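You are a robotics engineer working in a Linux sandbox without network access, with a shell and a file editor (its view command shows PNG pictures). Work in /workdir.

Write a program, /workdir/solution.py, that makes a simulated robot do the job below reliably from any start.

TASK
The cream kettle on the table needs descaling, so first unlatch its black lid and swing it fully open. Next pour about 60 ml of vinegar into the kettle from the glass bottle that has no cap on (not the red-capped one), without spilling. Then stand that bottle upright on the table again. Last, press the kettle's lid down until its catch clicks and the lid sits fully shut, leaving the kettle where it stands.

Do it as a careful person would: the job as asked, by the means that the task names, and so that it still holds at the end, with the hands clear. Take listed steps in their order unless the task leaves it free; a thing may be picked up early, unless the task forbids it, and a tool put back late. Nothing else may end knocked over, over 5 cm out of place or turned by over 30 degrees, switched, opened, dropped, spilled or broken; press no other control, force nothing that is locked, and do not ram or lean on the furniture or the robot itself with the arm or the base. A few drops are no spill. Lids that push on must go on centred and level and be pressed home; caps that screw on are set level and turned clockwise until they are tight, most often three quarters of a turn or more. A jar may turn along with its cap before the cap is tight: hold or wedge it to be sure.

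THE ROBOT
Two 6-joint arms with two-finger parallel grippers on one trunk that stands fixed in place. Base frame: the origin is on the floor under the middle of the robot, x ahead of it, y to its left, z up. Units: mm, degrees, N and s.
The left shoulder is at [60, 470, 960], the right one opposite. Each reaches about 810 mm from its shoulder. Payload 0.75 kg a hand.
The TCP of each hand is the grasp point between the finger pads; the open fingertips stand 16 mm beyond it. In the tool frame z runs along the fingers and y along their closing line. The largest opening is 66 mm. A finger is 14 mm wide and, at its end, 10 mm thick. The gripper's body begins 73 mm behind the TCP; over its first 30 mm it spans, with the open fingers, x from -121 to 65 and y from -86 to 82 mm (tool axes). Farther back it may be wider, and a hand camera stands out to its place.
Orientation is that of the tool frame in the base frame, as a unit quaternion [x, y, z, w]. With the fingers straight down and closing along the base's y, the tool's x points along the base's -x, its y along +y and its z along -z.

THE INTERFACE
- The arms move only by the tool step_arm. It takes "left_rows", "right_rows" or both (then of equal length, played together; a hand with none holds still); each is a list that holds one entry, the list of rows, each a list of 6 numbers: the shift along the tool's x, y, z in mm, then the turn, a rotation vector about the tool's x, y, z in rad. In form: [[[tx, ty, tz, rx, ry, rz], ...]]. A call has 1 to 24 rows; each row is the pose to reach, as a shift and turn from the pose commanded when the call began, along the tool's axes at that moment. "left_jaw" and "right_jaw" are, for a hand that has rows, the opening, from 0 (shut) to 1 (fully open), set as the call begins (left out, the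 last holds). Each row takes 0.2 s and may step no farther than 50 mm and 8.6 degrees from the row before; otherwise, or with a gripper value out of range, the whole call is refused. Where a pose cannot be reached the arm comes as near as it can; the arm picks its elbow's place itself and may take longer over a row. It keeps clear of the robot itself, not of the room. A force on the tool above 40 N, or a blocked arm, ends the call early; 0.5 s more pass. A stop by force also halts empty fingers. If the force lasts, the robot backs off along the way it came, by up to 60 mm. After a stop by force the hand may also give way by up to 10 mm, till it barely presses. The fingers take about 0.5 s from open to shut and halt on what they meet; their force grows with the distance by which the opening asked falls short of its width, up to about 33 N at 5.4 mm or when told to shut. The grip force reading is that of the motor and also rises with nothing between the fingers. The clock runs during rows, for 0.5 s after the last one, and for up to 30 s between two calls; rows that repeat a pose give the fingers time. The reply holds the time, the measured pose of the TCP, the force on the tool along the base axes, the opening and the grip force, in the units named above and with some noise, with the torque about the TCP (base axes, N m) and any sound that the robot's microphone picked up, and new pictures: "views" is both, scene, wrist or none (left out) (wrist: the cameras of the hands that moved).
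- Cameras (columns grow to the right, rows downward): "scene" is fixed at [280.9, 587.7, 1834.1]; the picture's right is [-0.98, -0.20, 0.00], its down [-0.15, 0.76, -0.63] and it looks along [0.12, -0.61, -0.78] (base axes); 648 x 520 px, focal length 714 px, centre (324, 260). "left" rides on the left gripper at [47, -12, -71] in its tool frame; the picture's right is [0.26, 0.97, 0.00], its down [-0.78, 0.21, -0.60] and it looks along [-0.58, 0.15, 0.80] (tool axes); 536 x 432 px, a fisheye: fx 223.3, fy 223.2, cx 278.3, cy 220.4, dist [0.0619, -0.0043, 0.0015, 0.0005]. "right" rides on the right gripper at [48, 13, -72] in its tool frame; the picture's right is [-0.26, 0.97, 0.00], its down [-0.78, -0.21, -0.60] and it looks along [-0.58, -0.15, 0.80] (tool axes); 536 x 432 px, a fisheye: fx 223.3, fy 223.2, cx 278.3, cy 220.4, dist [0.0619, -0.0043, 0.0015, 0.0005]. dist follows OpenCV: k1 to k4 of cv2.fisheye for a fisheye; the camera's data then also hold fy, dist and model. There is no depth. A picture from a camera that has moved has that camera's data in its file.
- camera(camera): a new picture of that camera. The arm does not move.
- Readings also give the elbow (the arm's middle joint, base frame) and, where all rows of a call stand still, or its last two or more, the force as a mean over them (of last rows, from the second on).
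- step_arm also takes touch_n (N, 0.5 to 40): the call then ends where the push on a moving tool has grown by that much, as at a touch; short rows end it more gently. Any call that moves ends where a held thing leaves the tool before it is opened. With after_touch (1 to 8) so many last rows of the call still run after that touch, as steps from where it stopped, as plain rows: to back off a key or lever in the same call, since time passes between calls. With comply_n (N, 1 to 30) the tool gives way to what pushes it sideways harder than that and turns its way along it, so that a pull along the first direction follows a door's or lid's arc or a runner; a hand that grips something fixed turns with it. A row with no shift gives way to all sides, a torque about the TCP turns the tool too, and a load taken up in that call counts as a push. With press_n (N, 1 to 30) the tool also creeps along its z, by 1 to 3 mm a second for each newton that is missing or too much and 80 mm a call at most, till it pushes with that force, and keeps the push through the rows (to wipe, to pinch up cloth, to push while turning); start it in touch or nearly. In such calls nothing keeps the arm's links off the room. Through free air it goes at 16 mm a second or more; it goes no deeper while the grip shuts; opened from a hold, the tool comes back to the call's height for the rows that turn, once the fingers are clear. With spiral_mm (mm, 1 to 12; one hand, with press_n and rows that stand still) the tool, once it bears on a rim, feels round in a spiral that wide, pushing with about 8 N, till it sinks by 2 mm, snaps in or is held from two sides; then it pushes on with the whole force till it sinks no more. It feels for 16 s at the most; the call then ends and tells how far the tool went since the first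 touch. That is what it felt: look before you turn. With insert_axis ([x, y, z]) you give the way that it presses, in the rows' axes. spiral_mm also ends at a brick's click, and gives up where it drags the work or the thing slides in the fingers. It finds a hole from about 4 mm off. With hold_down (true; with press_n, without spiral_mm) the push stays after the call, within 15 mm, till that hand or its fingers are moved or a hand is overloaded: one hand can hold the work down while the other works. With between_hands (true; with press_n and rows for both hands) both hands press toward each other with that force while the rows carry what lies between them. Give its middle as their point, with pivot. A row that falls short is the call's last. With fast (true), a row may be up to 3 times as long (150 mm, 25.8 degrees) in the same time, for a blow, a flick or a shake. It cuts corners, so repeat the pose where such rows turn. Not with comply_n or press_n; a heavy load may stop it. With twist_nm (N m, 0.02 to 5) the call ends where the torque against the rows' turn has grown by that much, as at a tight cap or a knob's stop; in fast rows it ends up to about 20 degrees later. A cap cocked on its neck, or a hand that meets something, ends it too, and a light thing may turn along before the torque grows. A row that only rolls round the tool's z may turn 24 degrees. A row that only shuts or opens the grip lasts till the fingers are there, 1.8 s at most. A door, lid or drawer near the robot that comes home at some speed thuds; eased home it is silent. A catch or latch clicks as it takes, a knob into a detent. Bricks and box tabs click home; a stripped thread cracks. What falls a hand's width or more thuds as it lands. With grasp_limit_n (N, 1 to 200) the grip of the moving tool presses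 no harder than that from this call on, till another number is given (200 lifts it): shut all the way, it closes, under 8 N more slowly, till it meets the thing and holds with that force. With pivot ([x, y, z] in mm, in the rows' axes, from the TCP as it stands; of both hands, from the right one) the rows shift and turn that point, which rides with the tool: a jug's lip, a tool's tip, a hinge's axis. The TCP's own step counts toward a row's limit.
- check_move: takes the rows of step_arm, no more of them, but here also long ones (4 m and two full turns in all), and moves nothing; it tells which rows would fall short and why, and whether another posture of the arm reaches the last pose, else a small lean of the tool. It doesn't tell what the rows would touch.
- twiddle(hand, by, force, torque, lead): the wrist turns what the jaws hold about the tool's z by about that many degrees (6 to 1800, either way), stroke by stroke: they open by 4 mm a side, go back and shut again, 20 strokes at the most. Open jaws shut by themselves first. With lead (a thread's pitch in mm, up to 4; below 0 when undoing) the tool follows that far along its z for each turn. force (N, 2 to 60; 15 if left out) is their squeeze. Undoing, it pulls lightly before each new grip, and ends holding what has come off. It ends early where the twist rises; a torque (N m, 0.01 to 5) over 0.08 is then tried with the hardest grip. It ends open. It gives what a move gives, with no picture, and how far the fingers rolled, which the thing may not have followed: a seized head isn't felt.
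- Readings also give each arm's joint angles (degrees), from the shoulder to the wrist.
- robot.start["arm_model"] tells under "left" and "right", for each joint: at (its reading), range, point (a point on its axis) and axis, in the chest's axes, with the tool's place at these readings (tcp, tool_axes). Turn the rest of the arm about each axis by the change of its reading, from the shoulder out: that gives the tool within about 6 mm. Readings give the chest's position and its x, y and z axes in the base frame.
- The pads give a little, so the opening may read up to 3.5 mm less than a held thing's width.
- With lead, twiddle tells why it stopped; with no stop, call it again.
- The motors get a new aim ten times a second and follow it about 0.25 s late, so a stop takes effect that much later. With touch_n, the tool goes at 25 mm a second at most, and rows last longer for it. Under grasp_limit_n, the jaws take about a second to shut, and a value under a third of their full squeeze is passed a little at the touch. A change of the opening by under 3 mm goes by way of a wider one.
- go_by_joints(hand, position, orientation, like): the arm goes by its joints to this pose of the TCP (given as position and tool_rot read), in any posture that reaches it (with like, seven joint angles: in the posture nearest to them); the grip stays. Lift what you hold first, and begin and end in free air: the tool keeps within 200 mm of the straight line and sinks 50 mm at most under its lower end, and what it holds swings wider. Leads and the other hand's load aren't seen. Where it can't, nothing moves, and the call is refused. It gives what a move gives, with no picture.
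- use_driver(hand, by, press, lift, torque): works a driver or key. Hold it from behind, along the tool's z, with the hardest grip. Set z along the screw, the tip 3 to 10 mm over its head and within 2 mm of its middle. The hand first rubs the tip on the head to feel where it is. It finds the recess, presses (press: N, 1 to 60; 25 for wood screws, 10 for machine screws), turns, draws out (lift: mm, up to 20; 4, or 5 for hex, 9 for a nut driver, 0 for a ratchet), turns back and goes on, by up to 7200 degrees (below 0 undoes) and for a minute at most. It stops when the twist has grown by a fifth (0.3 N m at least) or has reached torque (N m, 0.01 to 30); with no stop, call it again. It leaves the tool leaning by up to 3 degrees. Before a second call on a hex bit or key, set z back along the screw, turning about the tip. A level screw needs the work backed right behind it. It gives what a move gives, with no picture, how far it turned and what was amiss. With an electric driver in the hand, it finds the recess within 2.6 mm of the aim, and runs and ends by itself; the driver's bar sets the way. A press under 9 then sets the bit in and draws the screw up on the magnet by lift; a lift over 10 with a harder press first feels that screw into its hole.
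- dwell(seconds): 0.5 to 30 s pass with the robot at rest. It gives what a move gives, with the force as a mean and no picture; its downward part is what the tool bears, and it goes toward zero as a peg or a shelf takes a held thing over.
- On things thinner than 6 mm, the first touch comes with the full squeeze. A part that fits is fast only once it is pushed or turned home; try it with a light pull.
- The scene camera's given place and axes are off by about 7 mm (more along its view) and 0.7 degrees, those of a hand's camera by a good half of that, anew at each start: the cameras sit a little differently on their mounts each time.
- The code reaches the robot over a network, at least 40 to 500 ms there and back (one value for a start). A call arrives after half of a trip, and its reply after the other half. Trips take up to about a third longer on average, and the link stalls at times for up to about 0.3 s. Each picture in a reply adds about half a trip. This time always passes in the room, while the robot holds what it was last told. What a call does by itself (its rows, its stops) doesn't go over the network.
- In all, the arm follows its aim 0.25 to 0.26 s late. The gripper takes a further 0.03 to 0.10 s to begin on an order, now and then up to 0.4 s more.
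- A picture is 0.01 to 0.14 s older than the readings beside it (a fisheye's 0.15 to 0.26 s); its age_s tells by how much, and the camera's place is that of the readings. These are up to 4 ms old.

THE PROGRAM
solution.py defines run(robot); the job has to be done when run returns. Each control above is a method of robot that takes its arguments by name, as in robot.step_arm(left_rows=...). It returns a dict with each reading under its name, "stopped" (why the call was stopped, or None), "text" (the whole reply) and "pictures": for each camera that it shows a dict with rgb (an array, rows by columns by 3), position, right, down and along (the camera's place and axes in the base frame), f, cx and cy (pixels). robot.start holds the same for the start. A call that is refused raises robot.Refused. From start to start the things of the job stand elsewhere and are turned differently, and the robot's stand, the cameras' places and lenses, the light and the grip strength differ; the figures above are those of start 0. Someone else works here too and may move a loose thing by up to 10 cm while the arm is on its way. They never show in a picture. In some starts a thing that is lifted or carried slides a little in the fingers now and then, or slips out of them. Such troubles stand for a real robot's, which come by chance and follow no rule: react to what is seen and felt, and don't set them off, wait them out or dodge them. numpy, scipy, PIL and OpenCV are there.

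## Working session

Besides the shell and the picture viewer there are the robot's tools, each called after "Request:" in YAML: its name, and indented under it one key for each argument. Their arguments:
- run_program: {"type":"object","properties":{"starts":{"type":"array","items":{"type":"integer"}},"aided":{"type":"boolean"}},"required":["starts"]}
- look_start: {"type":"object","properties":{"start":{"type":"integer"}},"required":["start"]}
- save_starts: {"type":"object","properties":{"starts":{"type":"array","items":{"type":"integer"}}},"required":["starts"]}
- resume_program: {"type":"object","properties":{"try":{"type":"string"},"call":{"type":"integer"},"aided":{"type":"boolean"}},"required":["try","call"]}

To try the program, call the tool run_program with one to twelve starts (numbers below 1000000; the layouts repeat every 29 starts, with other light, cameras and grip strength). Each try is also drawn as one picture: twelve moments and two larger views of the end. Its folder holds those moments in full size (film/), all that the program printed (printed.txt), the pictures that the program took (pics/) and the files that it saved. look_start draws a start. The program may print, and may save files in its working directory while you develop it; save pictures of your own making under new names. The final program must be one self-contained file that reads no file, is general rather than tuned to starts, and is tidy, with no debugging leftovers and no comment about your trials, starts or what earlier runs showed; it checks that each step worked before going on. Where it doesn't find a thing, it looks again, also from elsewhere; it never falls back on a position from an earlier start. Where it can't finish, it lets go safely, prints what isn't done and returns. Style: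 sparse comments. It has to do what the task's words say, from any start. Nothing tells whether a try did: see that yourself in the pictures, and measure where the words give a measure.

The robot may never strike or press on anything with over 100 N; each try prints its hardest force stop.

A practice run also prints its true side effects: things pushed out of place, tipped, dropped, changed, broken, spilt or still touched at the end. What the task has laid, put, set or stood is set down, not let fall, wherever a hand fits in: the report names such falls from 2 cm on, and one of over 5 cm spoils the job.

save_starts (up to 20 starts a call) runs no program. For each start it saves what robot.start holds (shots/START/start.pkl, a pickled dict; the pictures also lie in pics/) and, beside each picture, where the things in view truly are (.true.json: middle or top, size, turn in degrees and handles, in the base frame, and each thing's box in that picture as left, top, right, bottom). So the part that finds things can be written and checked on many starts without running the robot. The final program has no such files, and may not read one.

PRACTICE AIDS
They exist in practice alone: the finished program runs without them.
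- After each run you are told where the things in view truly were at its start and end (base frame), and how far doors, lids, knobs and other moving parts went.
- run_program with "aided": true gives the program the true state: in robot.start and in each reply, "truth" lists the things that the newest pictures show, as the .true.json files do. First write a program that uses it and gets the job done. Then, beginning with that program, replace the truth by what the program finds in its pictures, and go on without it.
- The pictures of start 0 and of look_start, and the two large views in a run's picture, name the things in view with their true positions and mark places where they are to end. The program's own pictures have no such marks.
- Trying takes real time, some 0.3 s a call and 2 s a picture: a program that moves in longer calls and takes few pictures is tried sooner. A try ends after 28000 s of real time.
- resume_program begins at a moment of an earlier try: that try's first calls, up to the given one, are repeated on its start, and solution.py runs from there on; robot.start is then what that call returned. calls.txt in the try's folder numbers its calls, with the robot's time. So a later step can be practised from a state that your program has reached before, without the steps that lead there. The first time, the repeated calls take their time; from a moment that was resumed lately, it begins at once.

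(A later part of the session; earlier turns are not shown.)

```bash
cd /workdir; cat src/c_shapes.py src/d_find.py src/e_arm.py
```

```text
# ---- The things, each in its own frame with the origin on the table ----

TABLE = 820.0
HINGE, KNOB, OPEN = np.array([58.0, 0, 199.0]), np.array([-14.5, 0, 220.5]), 82.0


def lid_frame(deg):
    return pose(p=HINGE) @ pose(turn(Y, deg)) @ pose(p=-HINGE)


def facing(E, eye):
    return np.sum(norm(E[:, :2]) * norm(eye - E[:, :3])[:, :2], 1)


class Kettle:
    """x points to the handle; the setting is the lid's angle."""
    name, contrast = 'kettle', 0.2
    wall = np.array([[16, 78.1], [30, 77.8], [60, 74.5], [100, 70.1], [140, 65.9], [170, 61.7], [190, 58.6]])
    dome = np.array([[199.3, 56.2], [204.5, 45], [207.6, 30], [208.8, 15]])
    handle = np.insert([[66, 179.4], [100.3, 177.4], [111, 175], [117.8, 169.2], [120.5, 160.1], [126, 77.4],
                        [124.7, 62.2], [118.4, 51.2], [107.1, 44.6], [84, 37.1]], 1, 0, axis=1)
    knob = np.array([-13.8, 0, 0])

    @classmethod
    def marks(cls, eye):
        """The black foot and the water gauge."""
        band, t, out = circle(78.4, 15.5, 44)
        z = np.linspace(39.3, 137.2, 7)
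        r = np.interp(z, *cls.wall.T) + 0.5
        gauge = []
        for s, end in ((-1, 33.3), (1, 143.2)):
            P = np.column_stack([np.sqrt(r * r - 12.2 ** 2), 0 * z + s * 12.2, z])
            gauge += [edges(P, norm(np.gradient(P, axis=0)), s * Y),
                      edges(*circle(np.interp(end, *cls.wall.T) + 0.5, end, 2, -5, 5)[:2], UP * s)]
        E = np.vstack([edges(band, t, UP - 0.3 * out), edges(circle(77.4, 0, 44)[0], t, 0.3 * out - UP),
                       moved(pose(turn(UP, -102.4)), np.vstack(gauge))])
        E[:, WEIGHT] *= facing(E, eye) > -0.05 - 0.1 * (E[:, 2] > 5)
        return E

    @classmethod
    def body(cls, eye, deg):
        sides = flanks(cls.wall, 14, eye, kind=ANY)
        sides[:, WEIGHT] *= (sides[:, 2] < 150) | (sides[:, 0] > -40)
        a = np.linspace(-180, 180, 181)
        r = np.interp(np.abs(a), [0, 3, 6, 12, 18, 26, 34, 42, 55], [80.1, 79, 76.2, 70, 64.9, 59.9, 58.1, 57.4, 58.9])
        rim = np.column_stack([-r * np.cos(np.radians(a)), r * np.sin(np.radians(a)), 189.8 + 0.187 * (r - 58.9)])
        lip = edges(*spaced(rim, 48), kind=ANY, weight=0.6)
        lip[:, WEIGHT] *= lip[:, 0] < (50 if deg > 10 else -36)
        return np.vstack([sides, tube(*spaced(cls.handle, 24), 11.1, eye), lip])

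    @classmethod
    def lid(cls, eye):
        """The plate and the knob, in the lid's frame."""
        top = flanks(cls.dome, 8, eye)
        top[:, WEIGHT] *= top[:, 0] > -39.9
        plate = np.vstack([tube(*circle(56.2, 196.5, 36, -135.2, 135.2)[:2], 2.8, eye), top,
                           tube(*spaced([[-39.9, -39.6, 196.5], [-39.9, 39.6, 196.5]], 9), 2.8, eye)])
        head = np.vstack([tube(*circle(7.2, 220.1, 14)[:2], 4.5, eye - cls.knob, kind=ANY),
                          flanks([[212, 5.2], [217, 5.2]], 2, eye - cls.knob)])
        return plate, moved(pose(p=cls.knob), head)

    @classmethod
    def outline(cls, eye, deg):
        L, marks = lid_frame(deg), cls.marks(eye)
        plate, head = cls.lid(apply(inv(L), eye))
        lid = np.vstack([plate, head])
        lid[:, 9:12] = np.cross(Y, lid[:, :3] - HINGE) * math.pi / 180
        E, heads = np.vstack([marks, cls.body(eye, deg), moved(L, lid)]), slice(-len(head), None)

        # Along each line of sight: drop the edges that are hidden, or black on black.
        start = E[:, :3] + 1.5 * norm(E[:, 6:9])
        start[:len(marks)] = marks[:, :3] + 2 * norm(marks[:, :3] * [1, 1, 0])
        t = np.r_[np.arange(-120, -10, 5), np.arange(-10, 10, 2), np.arange(10, 160, 5)]
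        Q = start[:, None] + t[:, None] * norm(eye - start)[:, None]
        cream = to_revolved(Q, np.vstack([[0, 76.4], cls.wall, [193, 57]])) < -0.5
        cream &= (Q[..., 2] < 150) | (np.hypot(Q[..., 0], Q[..., 1]) > 53)
        P = apply(inv(L), Q)
        black = (to_revolved(P, np.vstack([[193.7, 56.2], [196.5, 59], cls.dome])) < 0) & (P[..., 0] > -42.7)
        black |= to_polyline(Q, np.vstack([[55, 0, 180], cls.handle[1:-1], [72, 0, 38]])) < 10.1
        black |= to_polyline(Q, [HINGE - 15 * Y, HINGE + 15 * Y]) < 5
        cap = np.hypot(np.maximum(np.hypot(P[..., 0] - cls.knob[0], P[..., 1]) - 7.2, 0), P[..., 2] - 220.1) < 4.5
        behind = (black | cap)[:, t < 0] & (np.cumsum(cream[:, t < 0][:, ::-1], 1)[:, ::-1] == 0)
        behind[:len(marks)], behind[heads] = False, cap[heads, t < 0]
        E[heads, WEIGHT] *= np.where(black[heads].any(1), 0.5, 1)
        E[:, WEIGHT] *= ~(cream | black | cap)[:, t >= 0].any(1) & ~behind.any(1)
        return E


class Pot(Kettle):
    """The kettle below its rim, which looks the same whatever the lid does."""

    @classmethod
    def outline(cls, eye, deg):
        E = super().outline(eye, deg)
        return E[~E[:, 9:12].any(1) & (E[:, 2] < 185)]


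class Bottle:
    """The setting is the height of the vinegar; below zero, the vinegar is left out."""
    name, contrast, bore = 'bottle', 0.07, 26.9
    wall = [[4, 28.2], [103.6, 28.2], [120, 23.9], [135, 18.2], [150, 13.4], [160, 13.2]]

    @classmethod
    def outline(cls, eye, level):
        sides = [flanks(cls.wall, 22, eye, kind=ANY, weight=0.7),
                 flanks([[168, 13.1], [181, 13.1]], 2, eye, kind=ANY, weight=0.7)]
        if eye[2] > 230:
            lip = edges(*circle(13.1, 183, 16)[:2], kind=DARK)
            ring = edges(*circle(15.4, 166.8, 20)[:2], kind=LIGHT, weight=1.5)
        else:
            lip = edges(*circle(13.1, 183, 16)[:2], kind=ANY, weight=0.4 if eye[2] < 90 else 1)
            ring = edges(*circle(17, 165, 28)[:2], kind=ANY, weight=2 if eye[2] < 90 else 1)
        foot = edges(*circle(27.3, 1.3, 24)[:2], kind=ANY, weight=0.7)
        surface = edges(*circle(cls.bore, level, 32))
        surface[:, 9:12] = UP
        ring[:, WEIGHT] *= facing(ring, eye) > -0.3
        foot[:, WEIGHT] *= facing(foot, eye) > 0
        surface[:, WEIGHT] *= level > 0 and norm(eye - UP * level)[2] > 0.15
        return np.vstack(sides + [lip, ring, foot, surface])


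# ---- The hands ----

MOUNT = {side: pose(Rotation.from_matrix([[0.256 * k, -0.7758, -0.5769], [0.9667, 0.2054 * k, 0.1526 * k],
                                          [0, -0.5967, 0.8025]]).as_matrix(), [48.2, -12.7 * k, -72.5])
         for side, k in (('left', 1), ('right', -1))}


def on_finger(s, opening, x, z, out=0.0):
    return [x, s * (opening / 2 + out + 0.085 * (16 - z)), z]


class Fingers:
    """The fingers' edges as the hand's own camera sees them; the setting is the opening."""
    contrast = 0.6

    @staticmethod
    def outline(eye, opening):
        parts = []
        for s in (-1, 1):
            pieces = [((-1.6, 16.1), (-22.9, -48), [-1, -s / 2, 0], 16), ((8.8, 16.1), (-1.6, 16.1), [0, -0.3 * s, 1], 3)]
            if s * eye[1] < 0:
                pieces += [((8.8, 16.1), (22.2, -30), [1, 0, 0.3], 12), ((4, -56), (16, -56), UP, 4)]
            else:
                pieces += [((8.8, 16.1), (22.2, -30, 5), [1, s / 2, 0.5], 12)]
            parts += [edges(*spaced([on_finger(s, opening, *a), on_finger(s, opening, *b)], n), bright)
                      for a, b, bright, n in pieces]
        return np.vstack(parts)


def hand_view(pic, tool, mount, opening):
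    """A hand camera's picture, less what the fingers and the lens's border hide."""
    view = View(pic, tool, mount)
    free = cv2.circle(np.zeros_like(view.usable), tuple(int(c) for c in view.c), 262, 1, -1)
    shape = [(8.8, 16, 2), (22, -30, 8), (27, -40, 16), (30, -50, 22), (24, -72, 24), (-22, -72, 0), (-23, -48, 0), (-1.6, 16, 0)]
    for s in (-1, 1):
        for deep in (0, 1):
            corners = [on_finger(s, opening, x, z, out * deep) for x, z, out in shape + shape[:1]]
            uv = view.pixels(apply(inv(mount), spaced(corners, 150)[0]))
            cv2.fillPoly(free, [uv.round().astype(np.int32)], 0)
    view.usable &= cv2.erode(free, np.ones((9, 9), np.uint8))
    return view


def fit_mount(side, pic, opening):
    """Where the camera truly sits on the hand, from the fingers in its picture."""
    fit = Fit(View(pic, MOUNT[side]), Fingers, np.eye(4), opening, [3, 2, 5, 0.35, 0.35, 0.35, 0, 0, 0, 0])
    return inv(fit.search(tries=2000).held)


# ---- Finding the things anywhere on the table ----

REGION = np.array([[200.0, -540.0], [740.0, 450.0]])
SCENE_ERROR, HAND_ERROR = [5, 5, 9, 0.5, 0.5, 0.5], [8, 8, 8, 3, 3, 3]
LEAST, LIKELY, SURE, CLEAR = 0.15, 0.25, 0.33, 0.45
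FULL = 80.5


def merit(fit):
    return fit.merit if fit else -1.0


def body_error(view):
    return SCENE_ERROR if view.dist is None else HAND_ERROR


def find_kettle(view, lid=0.0, region=REGION):
    fits = []
    for p, _ in scan(view, Kettle, lid, *region, TABLE, 7.5, 4, 3):
        turns = [(scan(view, Kettle, lid, p - 45, p + 44, TABLE, 4.5, 3, 1, yaw), yaw) for yaw in range(0, 360, 15)]
        for _, place, yaw in sorted([(-best[0][1], tuple(best[0][0]), yaw) for best, yaw in turns if best])[:2]:
            fits.append(Fit(view, Kettle, pose(turn(UP, yaw), place), lid, body_error(view) + [15, 15, 10, 0]).refine())
    best = max(fits, key=merit, default=None)
    return best and Fit(view, Kettle, best.place, lid, body_error(view) + [4, 4, 6, 0]).search()


def lid_seen(fit, expected):
    """Shut or open, by the edges that only one of the two states has. The expected state wins when in doubt."""
    view, clear = fit.view, []
    for deg in (0.0, OPEN):
        E = Fit(view, Kettle, fit.start, deg, fit.spread, [*fit.x[:9], 0]).outline()
        x, y, z = apply(inv(lid_frame(deg)), E[:, :3]).T
        own = x < 35 if deg else (z > 203) | (x < -36) & (np.abs(y) < 30)
        E = moved(fit.in_camera(fit.x), E[own & E[:, 9:12].any(1)])
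        weight = E[:, WEIGHT] * view.shows(view.pixels(E[:, :3]))
        clear.append(weight @ view.nearest_edges(E, 4, Kettle.contrast)[2] / (weight.sum() + 2) if len(E) else 0)
    trace('lid edges', np.round(clear, 2))
    return expected if abs(clear[1] - clear[0]) < 0.12 else OPEN * (clear[1] > clear[0])


def capped(fit):
    top = np.vstack([circle(r, z, 6)[0] for r in (4, 10) for z in (172, 180)])
    uv = fit.view.pixels(apply(fit.in_camera(fit.x), top))
    rgb = sample(fit.view.smooth, uv[None])[0][fit.view.shows(uv)]
    return np.sum(rgb[:, 0] > 1.5 * rgb[:, 1:].max(1) + 10) > 5


def find_bottle(view, level=FULL, region=REGION):
    fits = [Fit(view, Bottle, pose(p=p), level, body_error(view) + [8, 8, 0, 3]).refine((4, 3, 3, 2, 2))
            for p, _ in scan(view, Bottle, level, *region, TABLE, 3, 2, 8)]
    return max((fit for fit in fits if not capped(fit)), key=merit, default=None)


def vinegar_level(fit):
    """The height of the vinegar, from the rim of its blue-tinted surface; None where that is unclear."""
    view, T, levels = fit.view, fit.in_camera(fit.x), np.arange(10, 100, 0.5)
    rgb, near = cv2.GaussianBlur(view.rgb, (0, 0), 0.8) + 12, bearing(inv(T)[:3, 3])
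    blueness = np.log(rgb[..., 1:].mean(2) / rgb[..., 0])

    def along(radius, middle):
        arcs = circle(radius, 0, 24, middle - 60, middle + 60)[0] + levels[:, None, None] * UP
        return sample(blueness, view.pixels(apply(T, arcs)))

    plain = np.median([along(40, near), along(40, near + 180), along(20, near + 180)])
    front, back = (along(Bottle.bore, middle) - plain for middle in (near, near + 180))
    label = np.convolve(np.median(front[(levels > 42) & (levels < 76)], 0) < -0.05, [1, 1, 1], 'same') > 0
    front, back = np.clip([front, back], 0, 0.08) / 0.08
    steps = ((front[8:] - front[:-8]) * ~label + back[:-8] - back[8:]).mean(1)
    peak = np.abs(np.arange(len(steps)) - steps.argmax()) < 14
    trace('level steps', steps.max().round(3), steps[~peak].max().round(3), label.mean().round(2))
    if steps.max() > max(0.3, 1.6 * steps[~peak].max()):
        return np.average(levels[4:-4], weights=np.maximum(steps - 0.6 * steps.max(), 0) * peak)


# ---- Driving an arm ----

class Trouble(Exception):
    pass


class Overload(Trouble):
    pass


class Astray(Trouble):
    pass


class Unseen(Trouble):
    pass


class Arm:
    """Moves so that the readings, not the commands, follow a path: it allows for sag and joint friction."""

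    def __init__(self, robot, side):
        self.robot, self.side, self.heard = robot, side, ''
        self.read(robot.start)
        self.aim, self.home = self.at.copy(), self.q.copy()
        self.trim, self.drag = np.zeros(6), np.zeros(6)
        pic = robot.start['pictures'][side]
        self.given = inv(self.at) @ View(pic).body
        self.lens = hand_view(pic, self.at, fit_mount(side, pic, self.opening), self.opening)

    def read(self, reply):
        side = self.side
        self.at = pose(Rotation.from_quat(reply[side + '_tool_rot']).as_matrix(), reply[side + '_position'])
        q = np.delete(reply[side + '_joint angles'], 2) * SIGNS[side]
        self.q = nearest(postures(side, self.at, -3) + [q + 0.5], q)
        self.opening = reply[side + '_opening']
        self.heard += reply['text']
        trace(setattr(self, 'force', np.array(reply[side + '_wrist_force'])), quiet=True)

    def send(self, aims, opening=None, **options):
        rows = []
        for T in aims:
            rows += line(rows[-1] if rows else self.aim, T, 48, 8.3)[:-1] + [T]
        if opening is not None:
            options[self.side + '_jaw'] = min(opening / 66, 1.0)
        for i in range(0, len(rows), 24):
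            steps = [inv(self.aim) @ T for T in rows[i:i + 24]]
            options[self.side + '_rows'] = [[[float(v) for v in (*D[:3, 3], *rotvec(D[:3, :3]))] for D in steps]]
            try:
                reply = self.robot.step_arm(**options)
            except self.robot.Refused as refusal:
                raise Trouble(refusal)
            self.read(reply)
            self.aim, why = rows[i:i + 24][-1], reply['stopped']
            if why or 'out of reach' in reply['text']:
                trace('STOPPED', why, self.q.round(), [l for l in reply['text'].split('\n') if 'reach' in l])
                self.aim = self.at.copy()
                kind = Astray if not why else Overload if 'force' in why else Trouble
                raise kind(why or 'the %s arm fell short' % self.side)

    def aims_along(self, qs, pace):
        """The more the arm is stretched, the more its friction reads as force, and the shorter its steps."""
        aims, last = [], self.q
        before = nearest(postures(self.side, self.aim, -3) + [self.q + 3], self.q)
        for q in qs:
            self.drag, last = np.clip(self.drag + (q - last) / 0.3, -1, 1), q
            out = np.linalg.norm((forward(self.side, q)[2] - SHOULDER[self.side])[:2])
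            friction, sag = np.array([0.05, 0.0021 * out, 0.35, 0.1, 0.25, 0.1]), 0.004 * (out - 150)
            ahead = np.clip(q + self.trim + friction * self.drag - [0, sag, 0, 0, 0, 0], LOW + 0.5, HIGH - 0.5)
            count = 1 + int(np.abs(ahead - before)[1:3].max() / (pace * np.interp(q[2], [52, 80], [1.7, 7])))
            aims += [forward(self.side, step)[0] for step in np.linspace(before, ahead, count + 1)[1:]]
            before = ahead
        return aims + aims[-1:]

    def run(self, qs, learn=0.5, **options):
        """Follow a path of joint angles; after a stop by force, go on more slowly."""
        for pace in (1.0, 0.5, 0.25):
            try:
                self.send(self.aims_along(qs, pace), **options)
                break
            except Overload:
                if pace < 0.3:
                    raise
                qs = qs[np.abs(qs - self.q).max(1).argmin():]
                qs = np.vstack([timed([self.q, qs[0]], 0.4), qs])
        self.trim = np.clip(self.trim + learn * np.clip(qs[-1] - self.q, -1.5, 1.5), -4, 4)
        trace('run', self.side, len(qs), 'at', self.at[:3, 3].round(1), 'err', (self.at - forward(self.side, qs[-1])[0])[:3, 3].round(1), 'q', self.q.round(), 'trim', self.trim.round(1), 'F', self.force, 'open', self.opening)

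    def glide(self, path, **options):
        qs = [self.q]
        for T in path:
            exact = follow(self.side, [T], qs[-1], jump=30)
            qs.append(compromise(self.side, T, qs[-1]) if exact is None else exact[0])
            trace('COMPROMISE', np.round(gap(forward(self.side, qs[-1])[0], T), 1), qs[-1].round(), quiet=exact is not None)
            if np.any(np.array(gap(forward(self.side, qs[-1])[0], T)) > [8, 30]):
                raise Astray('the %s arm cannot follow its path' % self.side)
        self.run(np.array(qs[1:]), **options)

    def move(self, T, mm=22.0, within=None):
        self.glide(line(self.at, T, mm, 5))
        for _ in range(4 if within else 0):
            if gap(self.at, T)[0] > within:
                self.glide([T])

    def relax(self):
        """Aim at the middle of the friction's dead band, so that the hand does not spring when it lets go."""
        self.drag = np.zeros(6)
        with contextlib.suppress(Astray, Overload):
            self.run(self.q[None], learn=0)

    def grip(self, opening, force=200):
        for _ in range(2):
            with contextlib.suppress(Astray):
                return self.send([self.aim] * (5 if opening else 8), opening, grasp_limit_n=force)

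    def look(self):
        reply = self.robot.camera(camera=self.side)
        pic, self.heard = reply['pictures'][self.side], self.heard + reply['text']
        return hand_view(pic, View(pic).body @ inv(self.given), self.lens.mount, self.opening)
```

```bash
cd /workdir; cat src/f_world.py src/g_plan.py; cat work/dev.py work/x_moved.py
```

```text
# ---- Keeping clear ----

def block(lo, hi, step=20):
    axes = [np.linspace(a, b, math.ceil((b - a) / step) + 1) for a, b in zip(lo, hi)]
    P = np.stack(np.meshgrid(*axes, indexing='ij'), -1).reshape(-1, 3)
    return P[((P == lo) | (P == hi)).sum(1) > 1]


def balls(points, radius=0.0):
    return np.column_stack([points, np.broadcast_to(radius, len(points))])


def carried(T, S):
    return balls(apply(T, S[:, :3]), S[:, 3])


def finger_balls(opening):
    return balls([[3 + k * (5.2 + 0.3 * (16 - max(z, -40))), s * (opening / 2 + out * (6 + 0.3 * (16 - z))), z]
                  for z in (16, 4, -10, -25, -40, -60) for k in (-1, 1) for s in (-1, 1) for out in (0, 1)])


PALM = balls(np.vstack([block((-30, -86, -103), (30, 86, -73)), block((30, -30, -100), (65, 30, -64)),
                        block((-121, -22, -125), (-75, 22, -76)), block((-75, -14, -135), (-30, 14, -100))]))
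OPEN_FINGERS = finger_balls(66)
POT = np.array([[0, 79], [30, 79], [190, 60], [196, 60.0]])
DOME = np.array([[194, 59], [199, 58], [204.5, 45], [207.6, 30], [209, 15.0]])
GLASS = np.array([[0, 29], [105, 29], [150, 14], [183, 16.0]])
GLASS_BALLS = balls(np.outer([15, 45, 75, 100, 125, 150, 171], UP), [31, 31, 31, 30, 25, 16, 17])


def to_plate(P):
    return np.maximum(to_revolved(P, DOME), -43 - P[:, 0])


def limbs(side, q):
    """The tool's pose, and balls round the upper arm, the forearm and the wrist."""
    T, elbow, wrist = forward(side, q)
    chain = [np.linspace(SHOULDER[side], elbow, 6)[1:], np.linspace(elbow, wrist, 8)[1:],
             apply(T, [[0, 0, -165], [0, 0, -130]])]
    return T, balls(np.vstack(chain), 42.0)


def bare_arm(side, q):
    T, links = limbs(side, q)
    return np.vstack([links, carried(T, PALM[::3]), carried(T, OPEN_FINGERS[::3])])


def between(S, others):
    return (cdist(S[:, :3], others[:, :3]) - S[:, 3:] - others[:, 3]).min()


def to_pot(P):
    handle = to_polyline(P, [[55, 0, 180], [108, 0, 177], [121, 0, 160], [126, 0, 65], [107, 0, 45], [75, 0, 37]]) - 13
    spout = to_polyline(P, [[-45, -25, 186], [-73, 0, 188], [-45, 25, 186]]) - 9
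    switch = to_polyline(P, [[35, -66, 22], [56, -106, 22]]) - 18
    return np.min([to_revolved(P, POT), handle, spout, switch], 0)


class Thing:
    """place is where it stands; seen is where the readings of the arm that last looked put it."""

    def __init__(self, shape, setting):
        self.shape, self.setting = shape, setting
        self.place = self.seen = shift(2000, 0, TABLE)


class World:
    def __init__(self, lenses):
        self.kettle, self.bottle = Thing(Kettle, 0.0), Thing(Bottle, FULL)
        self.lenses, self.holder, self.load = lenses, None, None

    def room(self, S, lid=None, ignore=''):
        """The least distance from these balls to the table, the clutter at its back and the things."""
        P, far = S[:, :3], max(self.kettle.place[0, 3], self.bottle.place[0, 3]) + 130
        d = [P[:, 2] - TABLE - 15 * (P[:, 0] < 220), np.maximum(far - P[:, 0], P[:, 2] - TABLE - 130), P[:, 0] + 100]
        if not self.holder and ignore != 'bottle':
            d.append(to_revolved(apply(inv(self.bottle.place), P), GLASS))
        d, P = np.min(d, 0), apply(inv(self.kettle.place), P)
        near = np.linalg.norm(P - [20, 0, 160], axis=1) < 260
        if near.any():
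            on_lid = apply(inv(lid_frame(self.kettle.setting if lid is None else lid)), P[near])
            lid_parts = [to_plate(on_lid), np.linalg.norm(on_lid - KNOB, axis=1) - 12] if ignore != 'lid' else []
            d[near] = np.min([d[near], to_pot(P[near])] + lid_parts, 0)
        return (d - S[:, 3]).min()

    def whole_arm(self, side, q):
        load = [carried(forward(side, q)[0] @ self.load, GLASS_BALLS + [0, 0, 0, 10])] if self.holder == side else []
        return np.vstack([bare_arm(side, q)] + load)

    def arm_room(self, side, q, others=None, lid=None, fingers=True):
        """The room round an arm and its load."""
        T, links = limbs(side, q)
        palm = carried(T, PALM)
        S = [links, palm] + [carried(T, OPEN_FINGERS)] * fingers
        if self.holder == side:
            S.append(carried(T @ self.load, GLASS_BALLS))
        S, own = np.vstack(S), between(palm, links[:11]) + 15
        return min(self.room(S, lid), own if own < 15 else 200, 200 if others is None else between(S, others) - 15)


# ---- Planning ----

REACH, SWING = 598.0, 86.0
KNOB_OPENING, KNOB_GRIP, GRIP_HEIGHT = 48.0, 12.0, 75.0
SCATTER = np.array([18, 18, 22, 35, 30, 35])


def leaned(side, T, reach=REACH):
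    """The pose, turned about the fingertips as far as it takes to bring the wrist within reach."""
    tip, length = apply(T, [0, 0, 9]), HAND + 9
    way = SHOULDER[side] - tip
    allowed = (way @ way + length ** 2 - reach ** 2) / (2 * np.linalg.norm(way) * length)
    over = math.degrees(math.acos(np.clip(-T[:3, 2] @ norm(way), -1, 1)) - math.acos(np.clip(allowed, -1, 1)))
    return T if over <= 0 else pose(p=tip) @ pose(turn(np.cross(way, T[:3, 2]), over)) @ pose(p=-tip) @ T


def tracks(side, path):
    """The ways in which an arm can follow a path, each with a cost for coming near its limits."""
    for q in postures(side, path[0], 2):
        qs = follow(side, path, q, 2, 45)
        if qs is not None:
            spare, bend = min((qs - LOW).min(), (HIGH - qs).min()), np.abs(qs[:, 4]).min()
            yield qs, max(0, 12 - spare) * 1.5 + max(0, 20 - bend) + np.abs(np.diff(qs, axis=0)).max() / 10


def cheapest(options, judge, enough=12):
    """Options come with a least cost; judge yields (further cost, plan) pairs. Returns (cost, plan) or None."""
    best, found = None, 0
    for cost, option in sorted(options, key=lambda o: o[0]):
        if best and (cost >= best[0] or found >= enough):
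            break
        for more, plan in judge(option):
            found += 1
            if not best or cost + more < best[0]:
                best = cost + more, plan
    return best


def route(world, side, q0, q1, others):
    """Corners of a free way between two postures. A held bottle stays about upright."""
    ends = [(forward(side, q)[0], world.arm_room(side, q, others) - 3) for q in (q0, q1)]

    def free(corners, wanted):
        qs = timed(corners)
        for i in np.argsort(np.abs(np.arange(len(qs)) - len(qs) / 2) % 4, kind='stable'):
            T = forward(side, qs[i])[0]
            if world.holder == side and (T @ world.load)[2, 2] < min(0.8, (ends[0][0] @ world.load)[2, 2] - 0.03):
                return False
            if world.arm_room(side, qs[i], others) < min([wanted] + [room + 0.2 * gap(T, E)[0] for E, room in ends]):
                return False
        return True

    def raised(q, mm):
        near = postures(side, leaned(side, shift(0, 0, mm) @ forward(side, q)[0], 580))
        return [nearest(near, q)] if near else []

    def explored(wanted):
        """Grow ways out from both ends till two of them meet, then cut their corners."""
        trees = [[q0]], [[q1]]
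        for i in range(700):
            goal = np.clip(rng.normal(q0 + rng.uniform() * (q1 - q0), 2 * SCATTER), *limits)
            way = min(trees[i % 2], key=lambda way: np.abs((goal - way[-1]) / JOINT_STEP).max())
            q = way[-1] + (goal - way[-1]) / max(1, np.abs((goal - way[-1]) / JOINT_STEP).max() / 4)
            if abs(q[4]) > 10 and free([way[-1], q], wanted):
                trees[i % 2].append(way + [q])
                rest = min(trees[1 - i % 2], key=lambda way: np.abs((q - way[-1]) / JOINT_STEP).max())
                if free([q, rest[-1]], wanted):
                    left, corners = (way + [q] + rest[::-1])[::-1 if i % 2 else 1], [q0]
                    while len(left) > 1:
                        left = left[next((k for k in range(len(left) - 1, 1, -1) if free([left[0], left[k]], wanted)), 1):]
                        corners.append(left[0])
                    return corners

    rng, limits = np.random.default_rng(0), (LOW + [8, 8, 25, 8, 8, 8], HIGH - 8)
    ways = [[q0, q1]] + [[q0] + raised(q0, a) + raised(q1, b) + [q1] for a in (0, 50, 100, 170) for b in (0, 50, 100, 170)]
    for _ in range(250):
        scatter = rng.uniform(0.3, 1.3) * SCATTER
        vias = [q0 + u * (q1 - q0) + rng.normal(size=6) * scatter - [0, 8, 0, 0, 0, 0]
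                for u in np.sort(rng.uniform(size=rng.integers(1, 3)))]
        ways.append([q0] + [np.clip(q, *limits) for q in vias] + [q1])
    ways = sorted((way for way in ways if all(abs(q[4]) > 10 for q in way[1:-1])), key=lambda way: len(timed(way)))
    for wanted in (45, 27, 15):
        corners = next((way for way in ways if free(way, wanted)), None) or wanted < 45 and explored(wanted)
        if corners:
            return corners
    raise Astray('no free way for the %s arm' % side)


def knob_grasp(azimuth, dip, roll):
    return pose(tool_axes(azimuth, dip, roll), KNOB) @ shift(-3, 0, -9)


def at_knob(side, K, grasp, lid, back=0.0, reach=REACH):
    return leaned(side, leaned(side, K @ lid_frame(lid) @ grasp, reach) @ shift(0, 0, -back), reach)


def plan_lid(world, start, avoid, choices=None):
    """Which arm takes the knob, and how: (cost, (side, (azimuth, dip, roll), postures from 80 mm short of it on))."""
    K, end = world.kettle.place, SWING if start < 40 else 0.0
    stages = [(start, 80), (start, 35)] + [(a, 0) for a in np.linspace(start, end, 8)] + [(end, 35), (end, 70)]
    fingers = finger_balls(26)
    options = []
    for side, how in choices or [(side, (azimuth, dip, roll)) for side in SHOULDER for azimuth in range(0, 360, 10)
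                                 for dip in (15, 20, 25, 30, 40, 50, 60, 70, 80, 90) for roll in (0, 180)]:
        G = knob_grasp(*how)
        lean = max(gap(K @ lid_frame(a) @ G, at_knob(side, K, G, a, 0, REACH - 12))[1] for a in (0, SWING / 2, SWING))
        if lean < 28:
            options.append((lean + max(0, 40 - how[1]) * 0.2 + 6 * (how[1] < 50 and how[2] == 0), (side, how)))

    def judge(option):
        side, G = option[0], knob_grasp(*option[1])
        path = [at_knob(side, K, G, lid, back, REACH - 12) for lid, back in stages]
        tried = sum(np.linalg.norm(path[0][:3, 3] - place) < 30 for place in avoid)
        for qs, cost in tracks(side, path):
            room = over_lid = 200
            for (lid, _), T, q in zip(stages, path, qs):
                room = min(room, world.arm_room(side, q, lid=lid, fingers=False),
                           world.room(carried(T, OPEN_FINGERS), lid, 'lid'))
                over_lid = min(over_lid, to_plate(apply(inv(K @ lid_frame(lid)) @ T, fingers[:, :3])).min())
                if room < 7 or over_lid < -3:
                    break
            else:
                cost += max(0, 20 - room) + 2 * max(0, 3 - over_lid) + np.ptp(qs[:, 3]) / 8 + max(0, 50 - qs[:, 2].min()) / 3
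                yield cost + 20 * tried, (*option, qs)

    return cheapest(options, judge, 60)


def at_bottle(B, azimuth, back=0.0):
    return B @ pose(tool_axes(azimuth - bearing(B[:3, 0]), 12), [0, 0, GRIP_HEIGHT]) @ shift(-3, 0, 6 - back)


def plan_pick(world, side):
    """(cost, (azimuth, posture 100 mm short of the bottle))."""
    B = world.bottle.place
    ahead = bearing(B[:3, 3] - SHOULDER[side])

    def judge(azimuth):
        path = [shift(0, 0, up) @ at_bottle(B, azimuth, back) for up, back in ((0, 100), (0, 65), (0, 30), (0, 0), (40, 0), (80, 0))]
        if all(leaned(side, T, REACH - 15) is T for T in path):
            for qs, cost in tracks(side, path):
                arms = [np.vstack([links, carried(T, PALM), carried(T, OPEN_FINGERS)]) for T, links in (limbs(side, q) for q in qs)]
                room = min(world.room(S, ignore='bottle') for S in arms)
                if room > 8:
                    yield cost + max(0, 30 - room) + abs(qs[3, 3]) / 20, (azimuth, qs[0])

    return cheapest([(abs(off) / 10, ahead + off) for off in range(-80, 81, 10)], judge, 40)


def pouring(K, load, how, tilt):
    """The tool's pose for a tilt of the bottle. It lies on that side of the kettle, at that height, spun so far."""
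    side, spin, height = how
    own = load @ pose(turn(UP, bearing(inv(load)[:3, 2]) - spin))
    away = max(0.0, 1 - tilt / 70)
    middle = heading(side) * (20 + 183 - GRIP_HEIGHT + 35 * away) + UP * (height + 20 * away)
    return K @ pose(turn(UP, side) @ turn(Y, -tilt), middle) @ shift(0, 0, -GRIP_HEIGHT) @ inv(own)


def plan_pour(world, side, like, avoid):
    """(cost, (how, postures from upright to tipped)). Low pours cost least, from a bent arm and a level hand
    that does not hide the bottle from the other hand."""
    K, load, tilts = world.kettle.place, world.load, (0, 15, 30, 45, 60, 75, 92)
    hand = np.vstack([PALM, OPEN_FINGERS, carried(load, GLASS_BALLS), balls([[0, 0, -130], [0, 0, -165], [0, 0, -200]], 42)])
    options = [(0.3 * (height - 240) + 0.5 * abs(abs(spin) - 90) + 8 * (spin * SHOULDER[side][1] < 0), (at, spin, height))
               for at in range(0, 360, 10) for spin in (-120, -105, -90, -75, 75, 90, 105, 120)
               for height in range(240, 361, 10)]

    def judge(how):
        last = pouring(K, load, how, tilts[-1])
        if leaned(side, last, REACH - 15) is not last or world.room(carried(last, hand)) < 16:
            return
        path = [pouring(K, load, how, tilt) for tilt in tilts]
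        if all(leaned(side, T, REACH - 15) is T for T in path):
            for qs, cost in tracks(side, path):
                room = min(min(world.arm_room(side, q) for q in qs), min(world.room(carried(T, hand)) for T in path))
                if room >= 16 and np.abs(qs[:, 4]).min() > 16:
                    strain = max(0, 62 - qs[:, 2].min()) + np.abs(qs[0] - like).sum() / 150
                    tried = sum(np.abs(qs[0] - q).max() < 25 for q in avoid)
                    yield cost + 0.8 * max(0, 24 - room) + strain + 20 * tried, (how, qs)

    return cheapest(options, judge, 80)


def plan_view(world, side, sights, frame, others, distance, elevation, azimuths, avoid, like=np.zeros(6)):
    """A posture from which a hand has a free line to the sights, and has them and the frame in its picture.
    The azimuths, from the sights to the camera, come with their costs; avoid lists hand places that saw badly."""
    frame, lens = np.vstack([sights, frame]), world.lenses[side]
    target = (frame.min(0) + frame.max(0)) / 2
    between_fingers = turn(X, -7 * np.sign(lens.mount[1, 3]))

    def judge(option):
        azimuth, rise, aside, roll = option
        R = tool_axes(azimuth + 180, rise, roll)
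        eye = target - distance * R[:, 2]
        T = pose(R @ between_fingers @ turn(Y, aside), eye) @ shift(*-lens.mount[:3, 3])
        cut = 1 - lens.shows(lens.pixels(apply(inv(T @ lens.mount), frame))).mean()
        for q in postures(side, T, 6) if cut < 0.3 and leaned(side, T) is T else []:
            room = world.arm_room(side, q, others)
            if room > 35:
                rays = np.linspace(sights, eye, 16)[2:-2].transpose(1, 0, 2)
                hidden = np.mean([min(world.room(balls(ray)), between(balls(ray), others) - 10) < 0 for ray in rays])
                strain = np.abs(q - like)[3::2].sum() / 60 + 0.5 * max(0, 15 - abs(q[4]))
                tried = sum(np.linalg.norm(T[:3, 3] - place) < 80 for place in avoid)
                yield 40 * (hidden + cut) + 0.3 * max(0, 55 - room) + strain + 12 * tried, q

    return cheapest([(cost + 0.3 * abs(off) + abs(aside - 11) / 10, (azimuth, elevation + off, aside, roll))
                     for cost, azimuth in azimuths for off in (-14, -7, 0, 7, 14) for aside in (1, 9, 17, 25)
                     for roll in (0, 90, 180, -90)], judge, 60)


def plan_lid_watch(world, side, watcher, qs, avoid):
    """A posture from which the other hand sees the kettle from the side while its lid swings."""
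    K = world.kettle.place
    lids = np.vstack([apply(K @ lid_frame(lid), [[-35, 0, 199], [10, 0, 209]]) for lid in (0, 40, OPEN)])
    frame = apply(K, np.vstack([circle(100, -10, 8)[0], circle(80, 190, 6)[0], [[140, 0, 170], [50, 0, 320]]]))
    return plan_view(world, watcher, np.vstack([lids, apply(K, [[0, 0, 60]])]), frame,
                     np.vstack([bare_arm(side, q) for q in qs[::2]]), 340, 24,
                     [(14 * (heading(azimuth) @ K[:3, 0] + 0.3) ** 2, azimuth) for azimuth in range(0, 360, 15)], avoid)


def bottle_frame(B):
    """Points round a bottle, with room for its being elsewhere than read."""
    return apply(B, np.vstack([circle(55, -40, 6)[0], circle(55, 105, 6)[0], circle(35, 195, 6)[0]]))


def plan_overlook(world, side, azimuth, q, others, avoid):
    """A posture from which the hand that is to take the bottle looks down on it."""
    B = world.bottle.place
    return plan_view(world, side, apply(B, [[0, 0, 185]]), bottle_frame(B), others, 250, 46,
                     [(abs(off) / 15, azimuth + 180 + off) for off in range(-60, 61, 15)], avoid, q)


def plan_watch(world, side, watcher, how, qs, avoid):
    """A posture from which the other hand sees the bottle and the kettle together all through a pour."""
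    K = world.kettle.place
    upright, tipped = (pouring(K, world.load, how, tilt) @ world.load for tilt in (0, 77))
    sights = np.vstack([apply(tipped, np.outer([20, 110, 140, 165, 183], UP)), apply(K, [[0, 0, 215]])])
    frame = np.vstack([bottle_frame(upright)[6::2], bottle_frame(tipped)[6:],
                       apply(K, circle(60, 190, 6)[0]), apply(K @ lid_frame(OPEN), [KNOB, [-40, 0, 197]])])
    return plan_view(world, watcher, sights, frame, np.vstack([bare_arm(side, q) for q in qs[::2]]), 310, 28,
                     [(8 * abs(heading(azimuth) @ tipped[:3, 2]), azimuth) for azimuth in range(0, 360, 15)], avoid)


def plan_gauge(world, side, watcher, avoid):
    """(cost, (posture that holds the bottle up, posture from which the other hand looks at the vinegar))."""
    sign = 1 if side == 'right' else -1

    def judge(option):
        place, azimuth = option
        B = pose(turn(UP, azimuth - bearing(inv(world.load)[:3, 2])), place)
        T = B @ inv(world.load)
        for q in postures(side, T, 6) if leaned(side, T) is T else []:
            if world.arm_room(side, q) > 35 and abs(q[4]) > 12 and abs(q[3]) < 100:
                view = plan_view(world, watcher, apply(B, circle(12, 62, 4)[0]), bottle_frame(B), bare_arm(side, q),
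                                 220, 42, [(abs(off - 15) / 6, azimuth + sign * off) for off in range(0, 61, 15)], avoid)
                if view:
                    yield view[0], (q, view[1])

    return cheapest([(abs(x - 400) / 40 + abs(y - 150) / 30 + abs(z - 160) / 40, (np.array([x, -sign * y, TABLE + z]), sign * azimuth))
                     for x in (260, 330, 400, 470) for y in (90, 150, 210, 270) for z in (110, 160, 210, 260)
                     for azimuth in (35, 55, 75)], judge, 6)


import pickle, time
np.set_printoptions(suppress=True, linewidth=220)
LOG, SHOTS, CLOCK, FITS = [], [], [0], []
def trace(*a, quiet=False):
    quiet or _print('#%d %ds' % (len(LOG), CLOCK[0]), *a, file=_trace, flush=True)
_print, _trace = print, open('trace.txt', 'w')
def print(*a):
    trace(*a); _print(*a)
def truth(name):
    for _, _, r in LOG[::-1]:
        for t in r.get('truth') or []:
            if t['name'] == name:
                return t
    return {}
COL=[(0,0,255),(0,200,0),(255,0,255),(255,128,0)]
def show(fit, text='', level=None):
    if not fit: return
    if level: fit=copy.copy(fit); fit.setting0=level
    v=fit.view; E=moved(fit.in_camera(fit.x),fit.outline()); uv,n=v.project(E); ok=v.shows(uv)
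    im=(255*(v.rgb[:,:,::-1]/255.)**.75).astype(np.uint8); lo=np.array([0,0]); uv,n,E=uv[ok],n[ok],E[ok]
    if len(uv):
        lo=np.maximum(uv.min(0)-15,0).astype(int); hi=np.minimum(uv.max(0)+15,im.shape[1::-1]).astype(int); im=im[lo[1]:hi[1],lo[0]:hi[0]]
    sc=400/max(im.shape[:2]); im=cv2.resize(im,None,fx=sc,fy=sc,interpolation=cv2.INTER_CUBIC)
    for p,m,k in zip((uv-lo+.5)*sc-.5,n,E[:,KIND]):
        t=np.array([-m[1],m[0]])*2.2
        cv2.line(im,tuple(((p-t)*16).astype(int)),tuple(((p+t)*16).astype(int)),COL[int(k)],1,cv2.LINE_AA,4)
    im=cv2.copyMakeBorder(im,0,max(0,400-im.shape[0]),0,max(0,400-im.shape[1]),0)[:400,:400].copy()
    cv2.putText(im,'%d %s %.2f %.1f'%(len(LOG),text,fit.merit,fit.setting),(4,18),0,0.6,(0,0,255),2,cv2.LINE_AA)
    SHOTS.append(im); FITS.append(dict(call=len(LOG)-1, tag=text, shape=fit.shape.__name__, body=v.body, mount=v.mount, start=fit.start, setting0=fit.setting0, spread=fit.spread, x=fit.x, merit=fit.merit, usable=np.packbits(v.usable), fisheye=v.dist is not None))
    trace('FIT', text, fit.shape.__name__, 'merit %.2f share %.2f support %.0f' % (fit.merit, fit.share, fit.support), 'x', fit.x.round(1), 'setting %.1f' % fit.setting, 'lid', truth('kettle lid').get('now'), truth('kettle').get('centre'), truth('kettle').get('yaw'), truth('kettle').get('tilt'), truth('vinegar bottle').get('centre'), truth('vinegar bottle').get('tilt'))
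class Spy:
    def __init__(self, robot):
        self.robot, self.start, self.Refused = robot, robot.start, robot.Refused
        LOG.append(('start', {}, robot.start))
    def __getattr__(self, name):
        def call(**kw):
            r = getattr(self.robot, name)(**kw)
            LOG.append((name, kw, r)); CLOCK[0] = r.get('clock', CLOCK[0])
            if 'heard' in r['text']: trace('HEARD', [l for l in r['text'].split('\n') if 'heard' in l])
            return r
        return call
def true_tilt():
    t = truth('vinegar bottle')
    if not t: return None
    h = t['foot_top_z'][1] - t['foot_top_z'][0]
    a = np.arange(t['tilt'] - 0.5, t['tilt'] + 0.51, 0.05); r = np.radians(a)
    return t['tilt'], h, round(float(a[np.abs(183 * np.abs(np.cos(r)) + 82 * np.sin(r) - h).argmin()]), 2), t['centre']
def scene_level(v):
    f = max((find_bottle(v, lv) for lv in (55, 80)), key=merit)
    if f:
        f = Fit(v, Bottle, f.place, -1, SCENE_ERROR + [3, 3, 0, 0]).search(); f.setting0 = vinegar_level(f) or -1
    return f
_run = run
def run(robot):
    try:
        robot = Spy(robot); _run(robot)
        v = View(robot.camera(camera='scene')['pictures']['scene']); f = scene_level(v); f0 = scene_level(View(robot.start['pictures']['scene'])); show(f, 'final'); f and trace('FINAL scene level %.1f (%.2f) from %.1f: %.0f ml' % (f.setting, f.merit, f0.setting, (f0.setting - f.setting) * ML_PER_MM))
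    finally:
        slim = lambda r: dict(r, pictures={c: dict(p, rgb=None) for c, p in (r.get('pictures') or {}).items()})
        pickle.dump(([(m, kw, slim(r)) for m, kw, r in LOG], FITS), open('log.pkl', 'wb'))
        for k in range(0, len(SHOTS), 20):
            ims = SHOTS[k:k + 20]; ims += [ims[0] * 0] * (-len(ims) % 5)
            cv2.imwrite('fits%d.jpg' % (k // 20), np.vstack([np.hstack(ims[i:i + 5]) for i in range(0, len(ims), 5)]))


_locate, _count = Job.locate, [0]
def _moved_locate(self):
    _locate(self); _count[0] += 1
    rng = np.random.default_rng(int(abs(self.robot.start['left_position'][0] * 10 + self.kettle.place[0, 3])))
    d = heading(rng.uniform(0, 360)) * rng.uniform(60, 95)
    if _count[0] == 1: self.kettle.place = shift(*d) @ self.kettle.place
    if _count[0] == 2:
        self.bottle.place = shift(*d) @ self.bottle.place
    trace('FAKE MOVE', _count[0], d.round())
Job.locate = _moved_locate
_moved_locate.__name__ = 'locate'
_gauge = Job.gauge
def gauge(self):
    _gauge(self)
    if not self.pours and not hasattr(self, 'faked'):
        self.faked = True; self.kettle.place = shift(50, 60, 0) @ self.kettle.place; trace('FAKE MOVE kettle')
Job.gauge = gauge
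```

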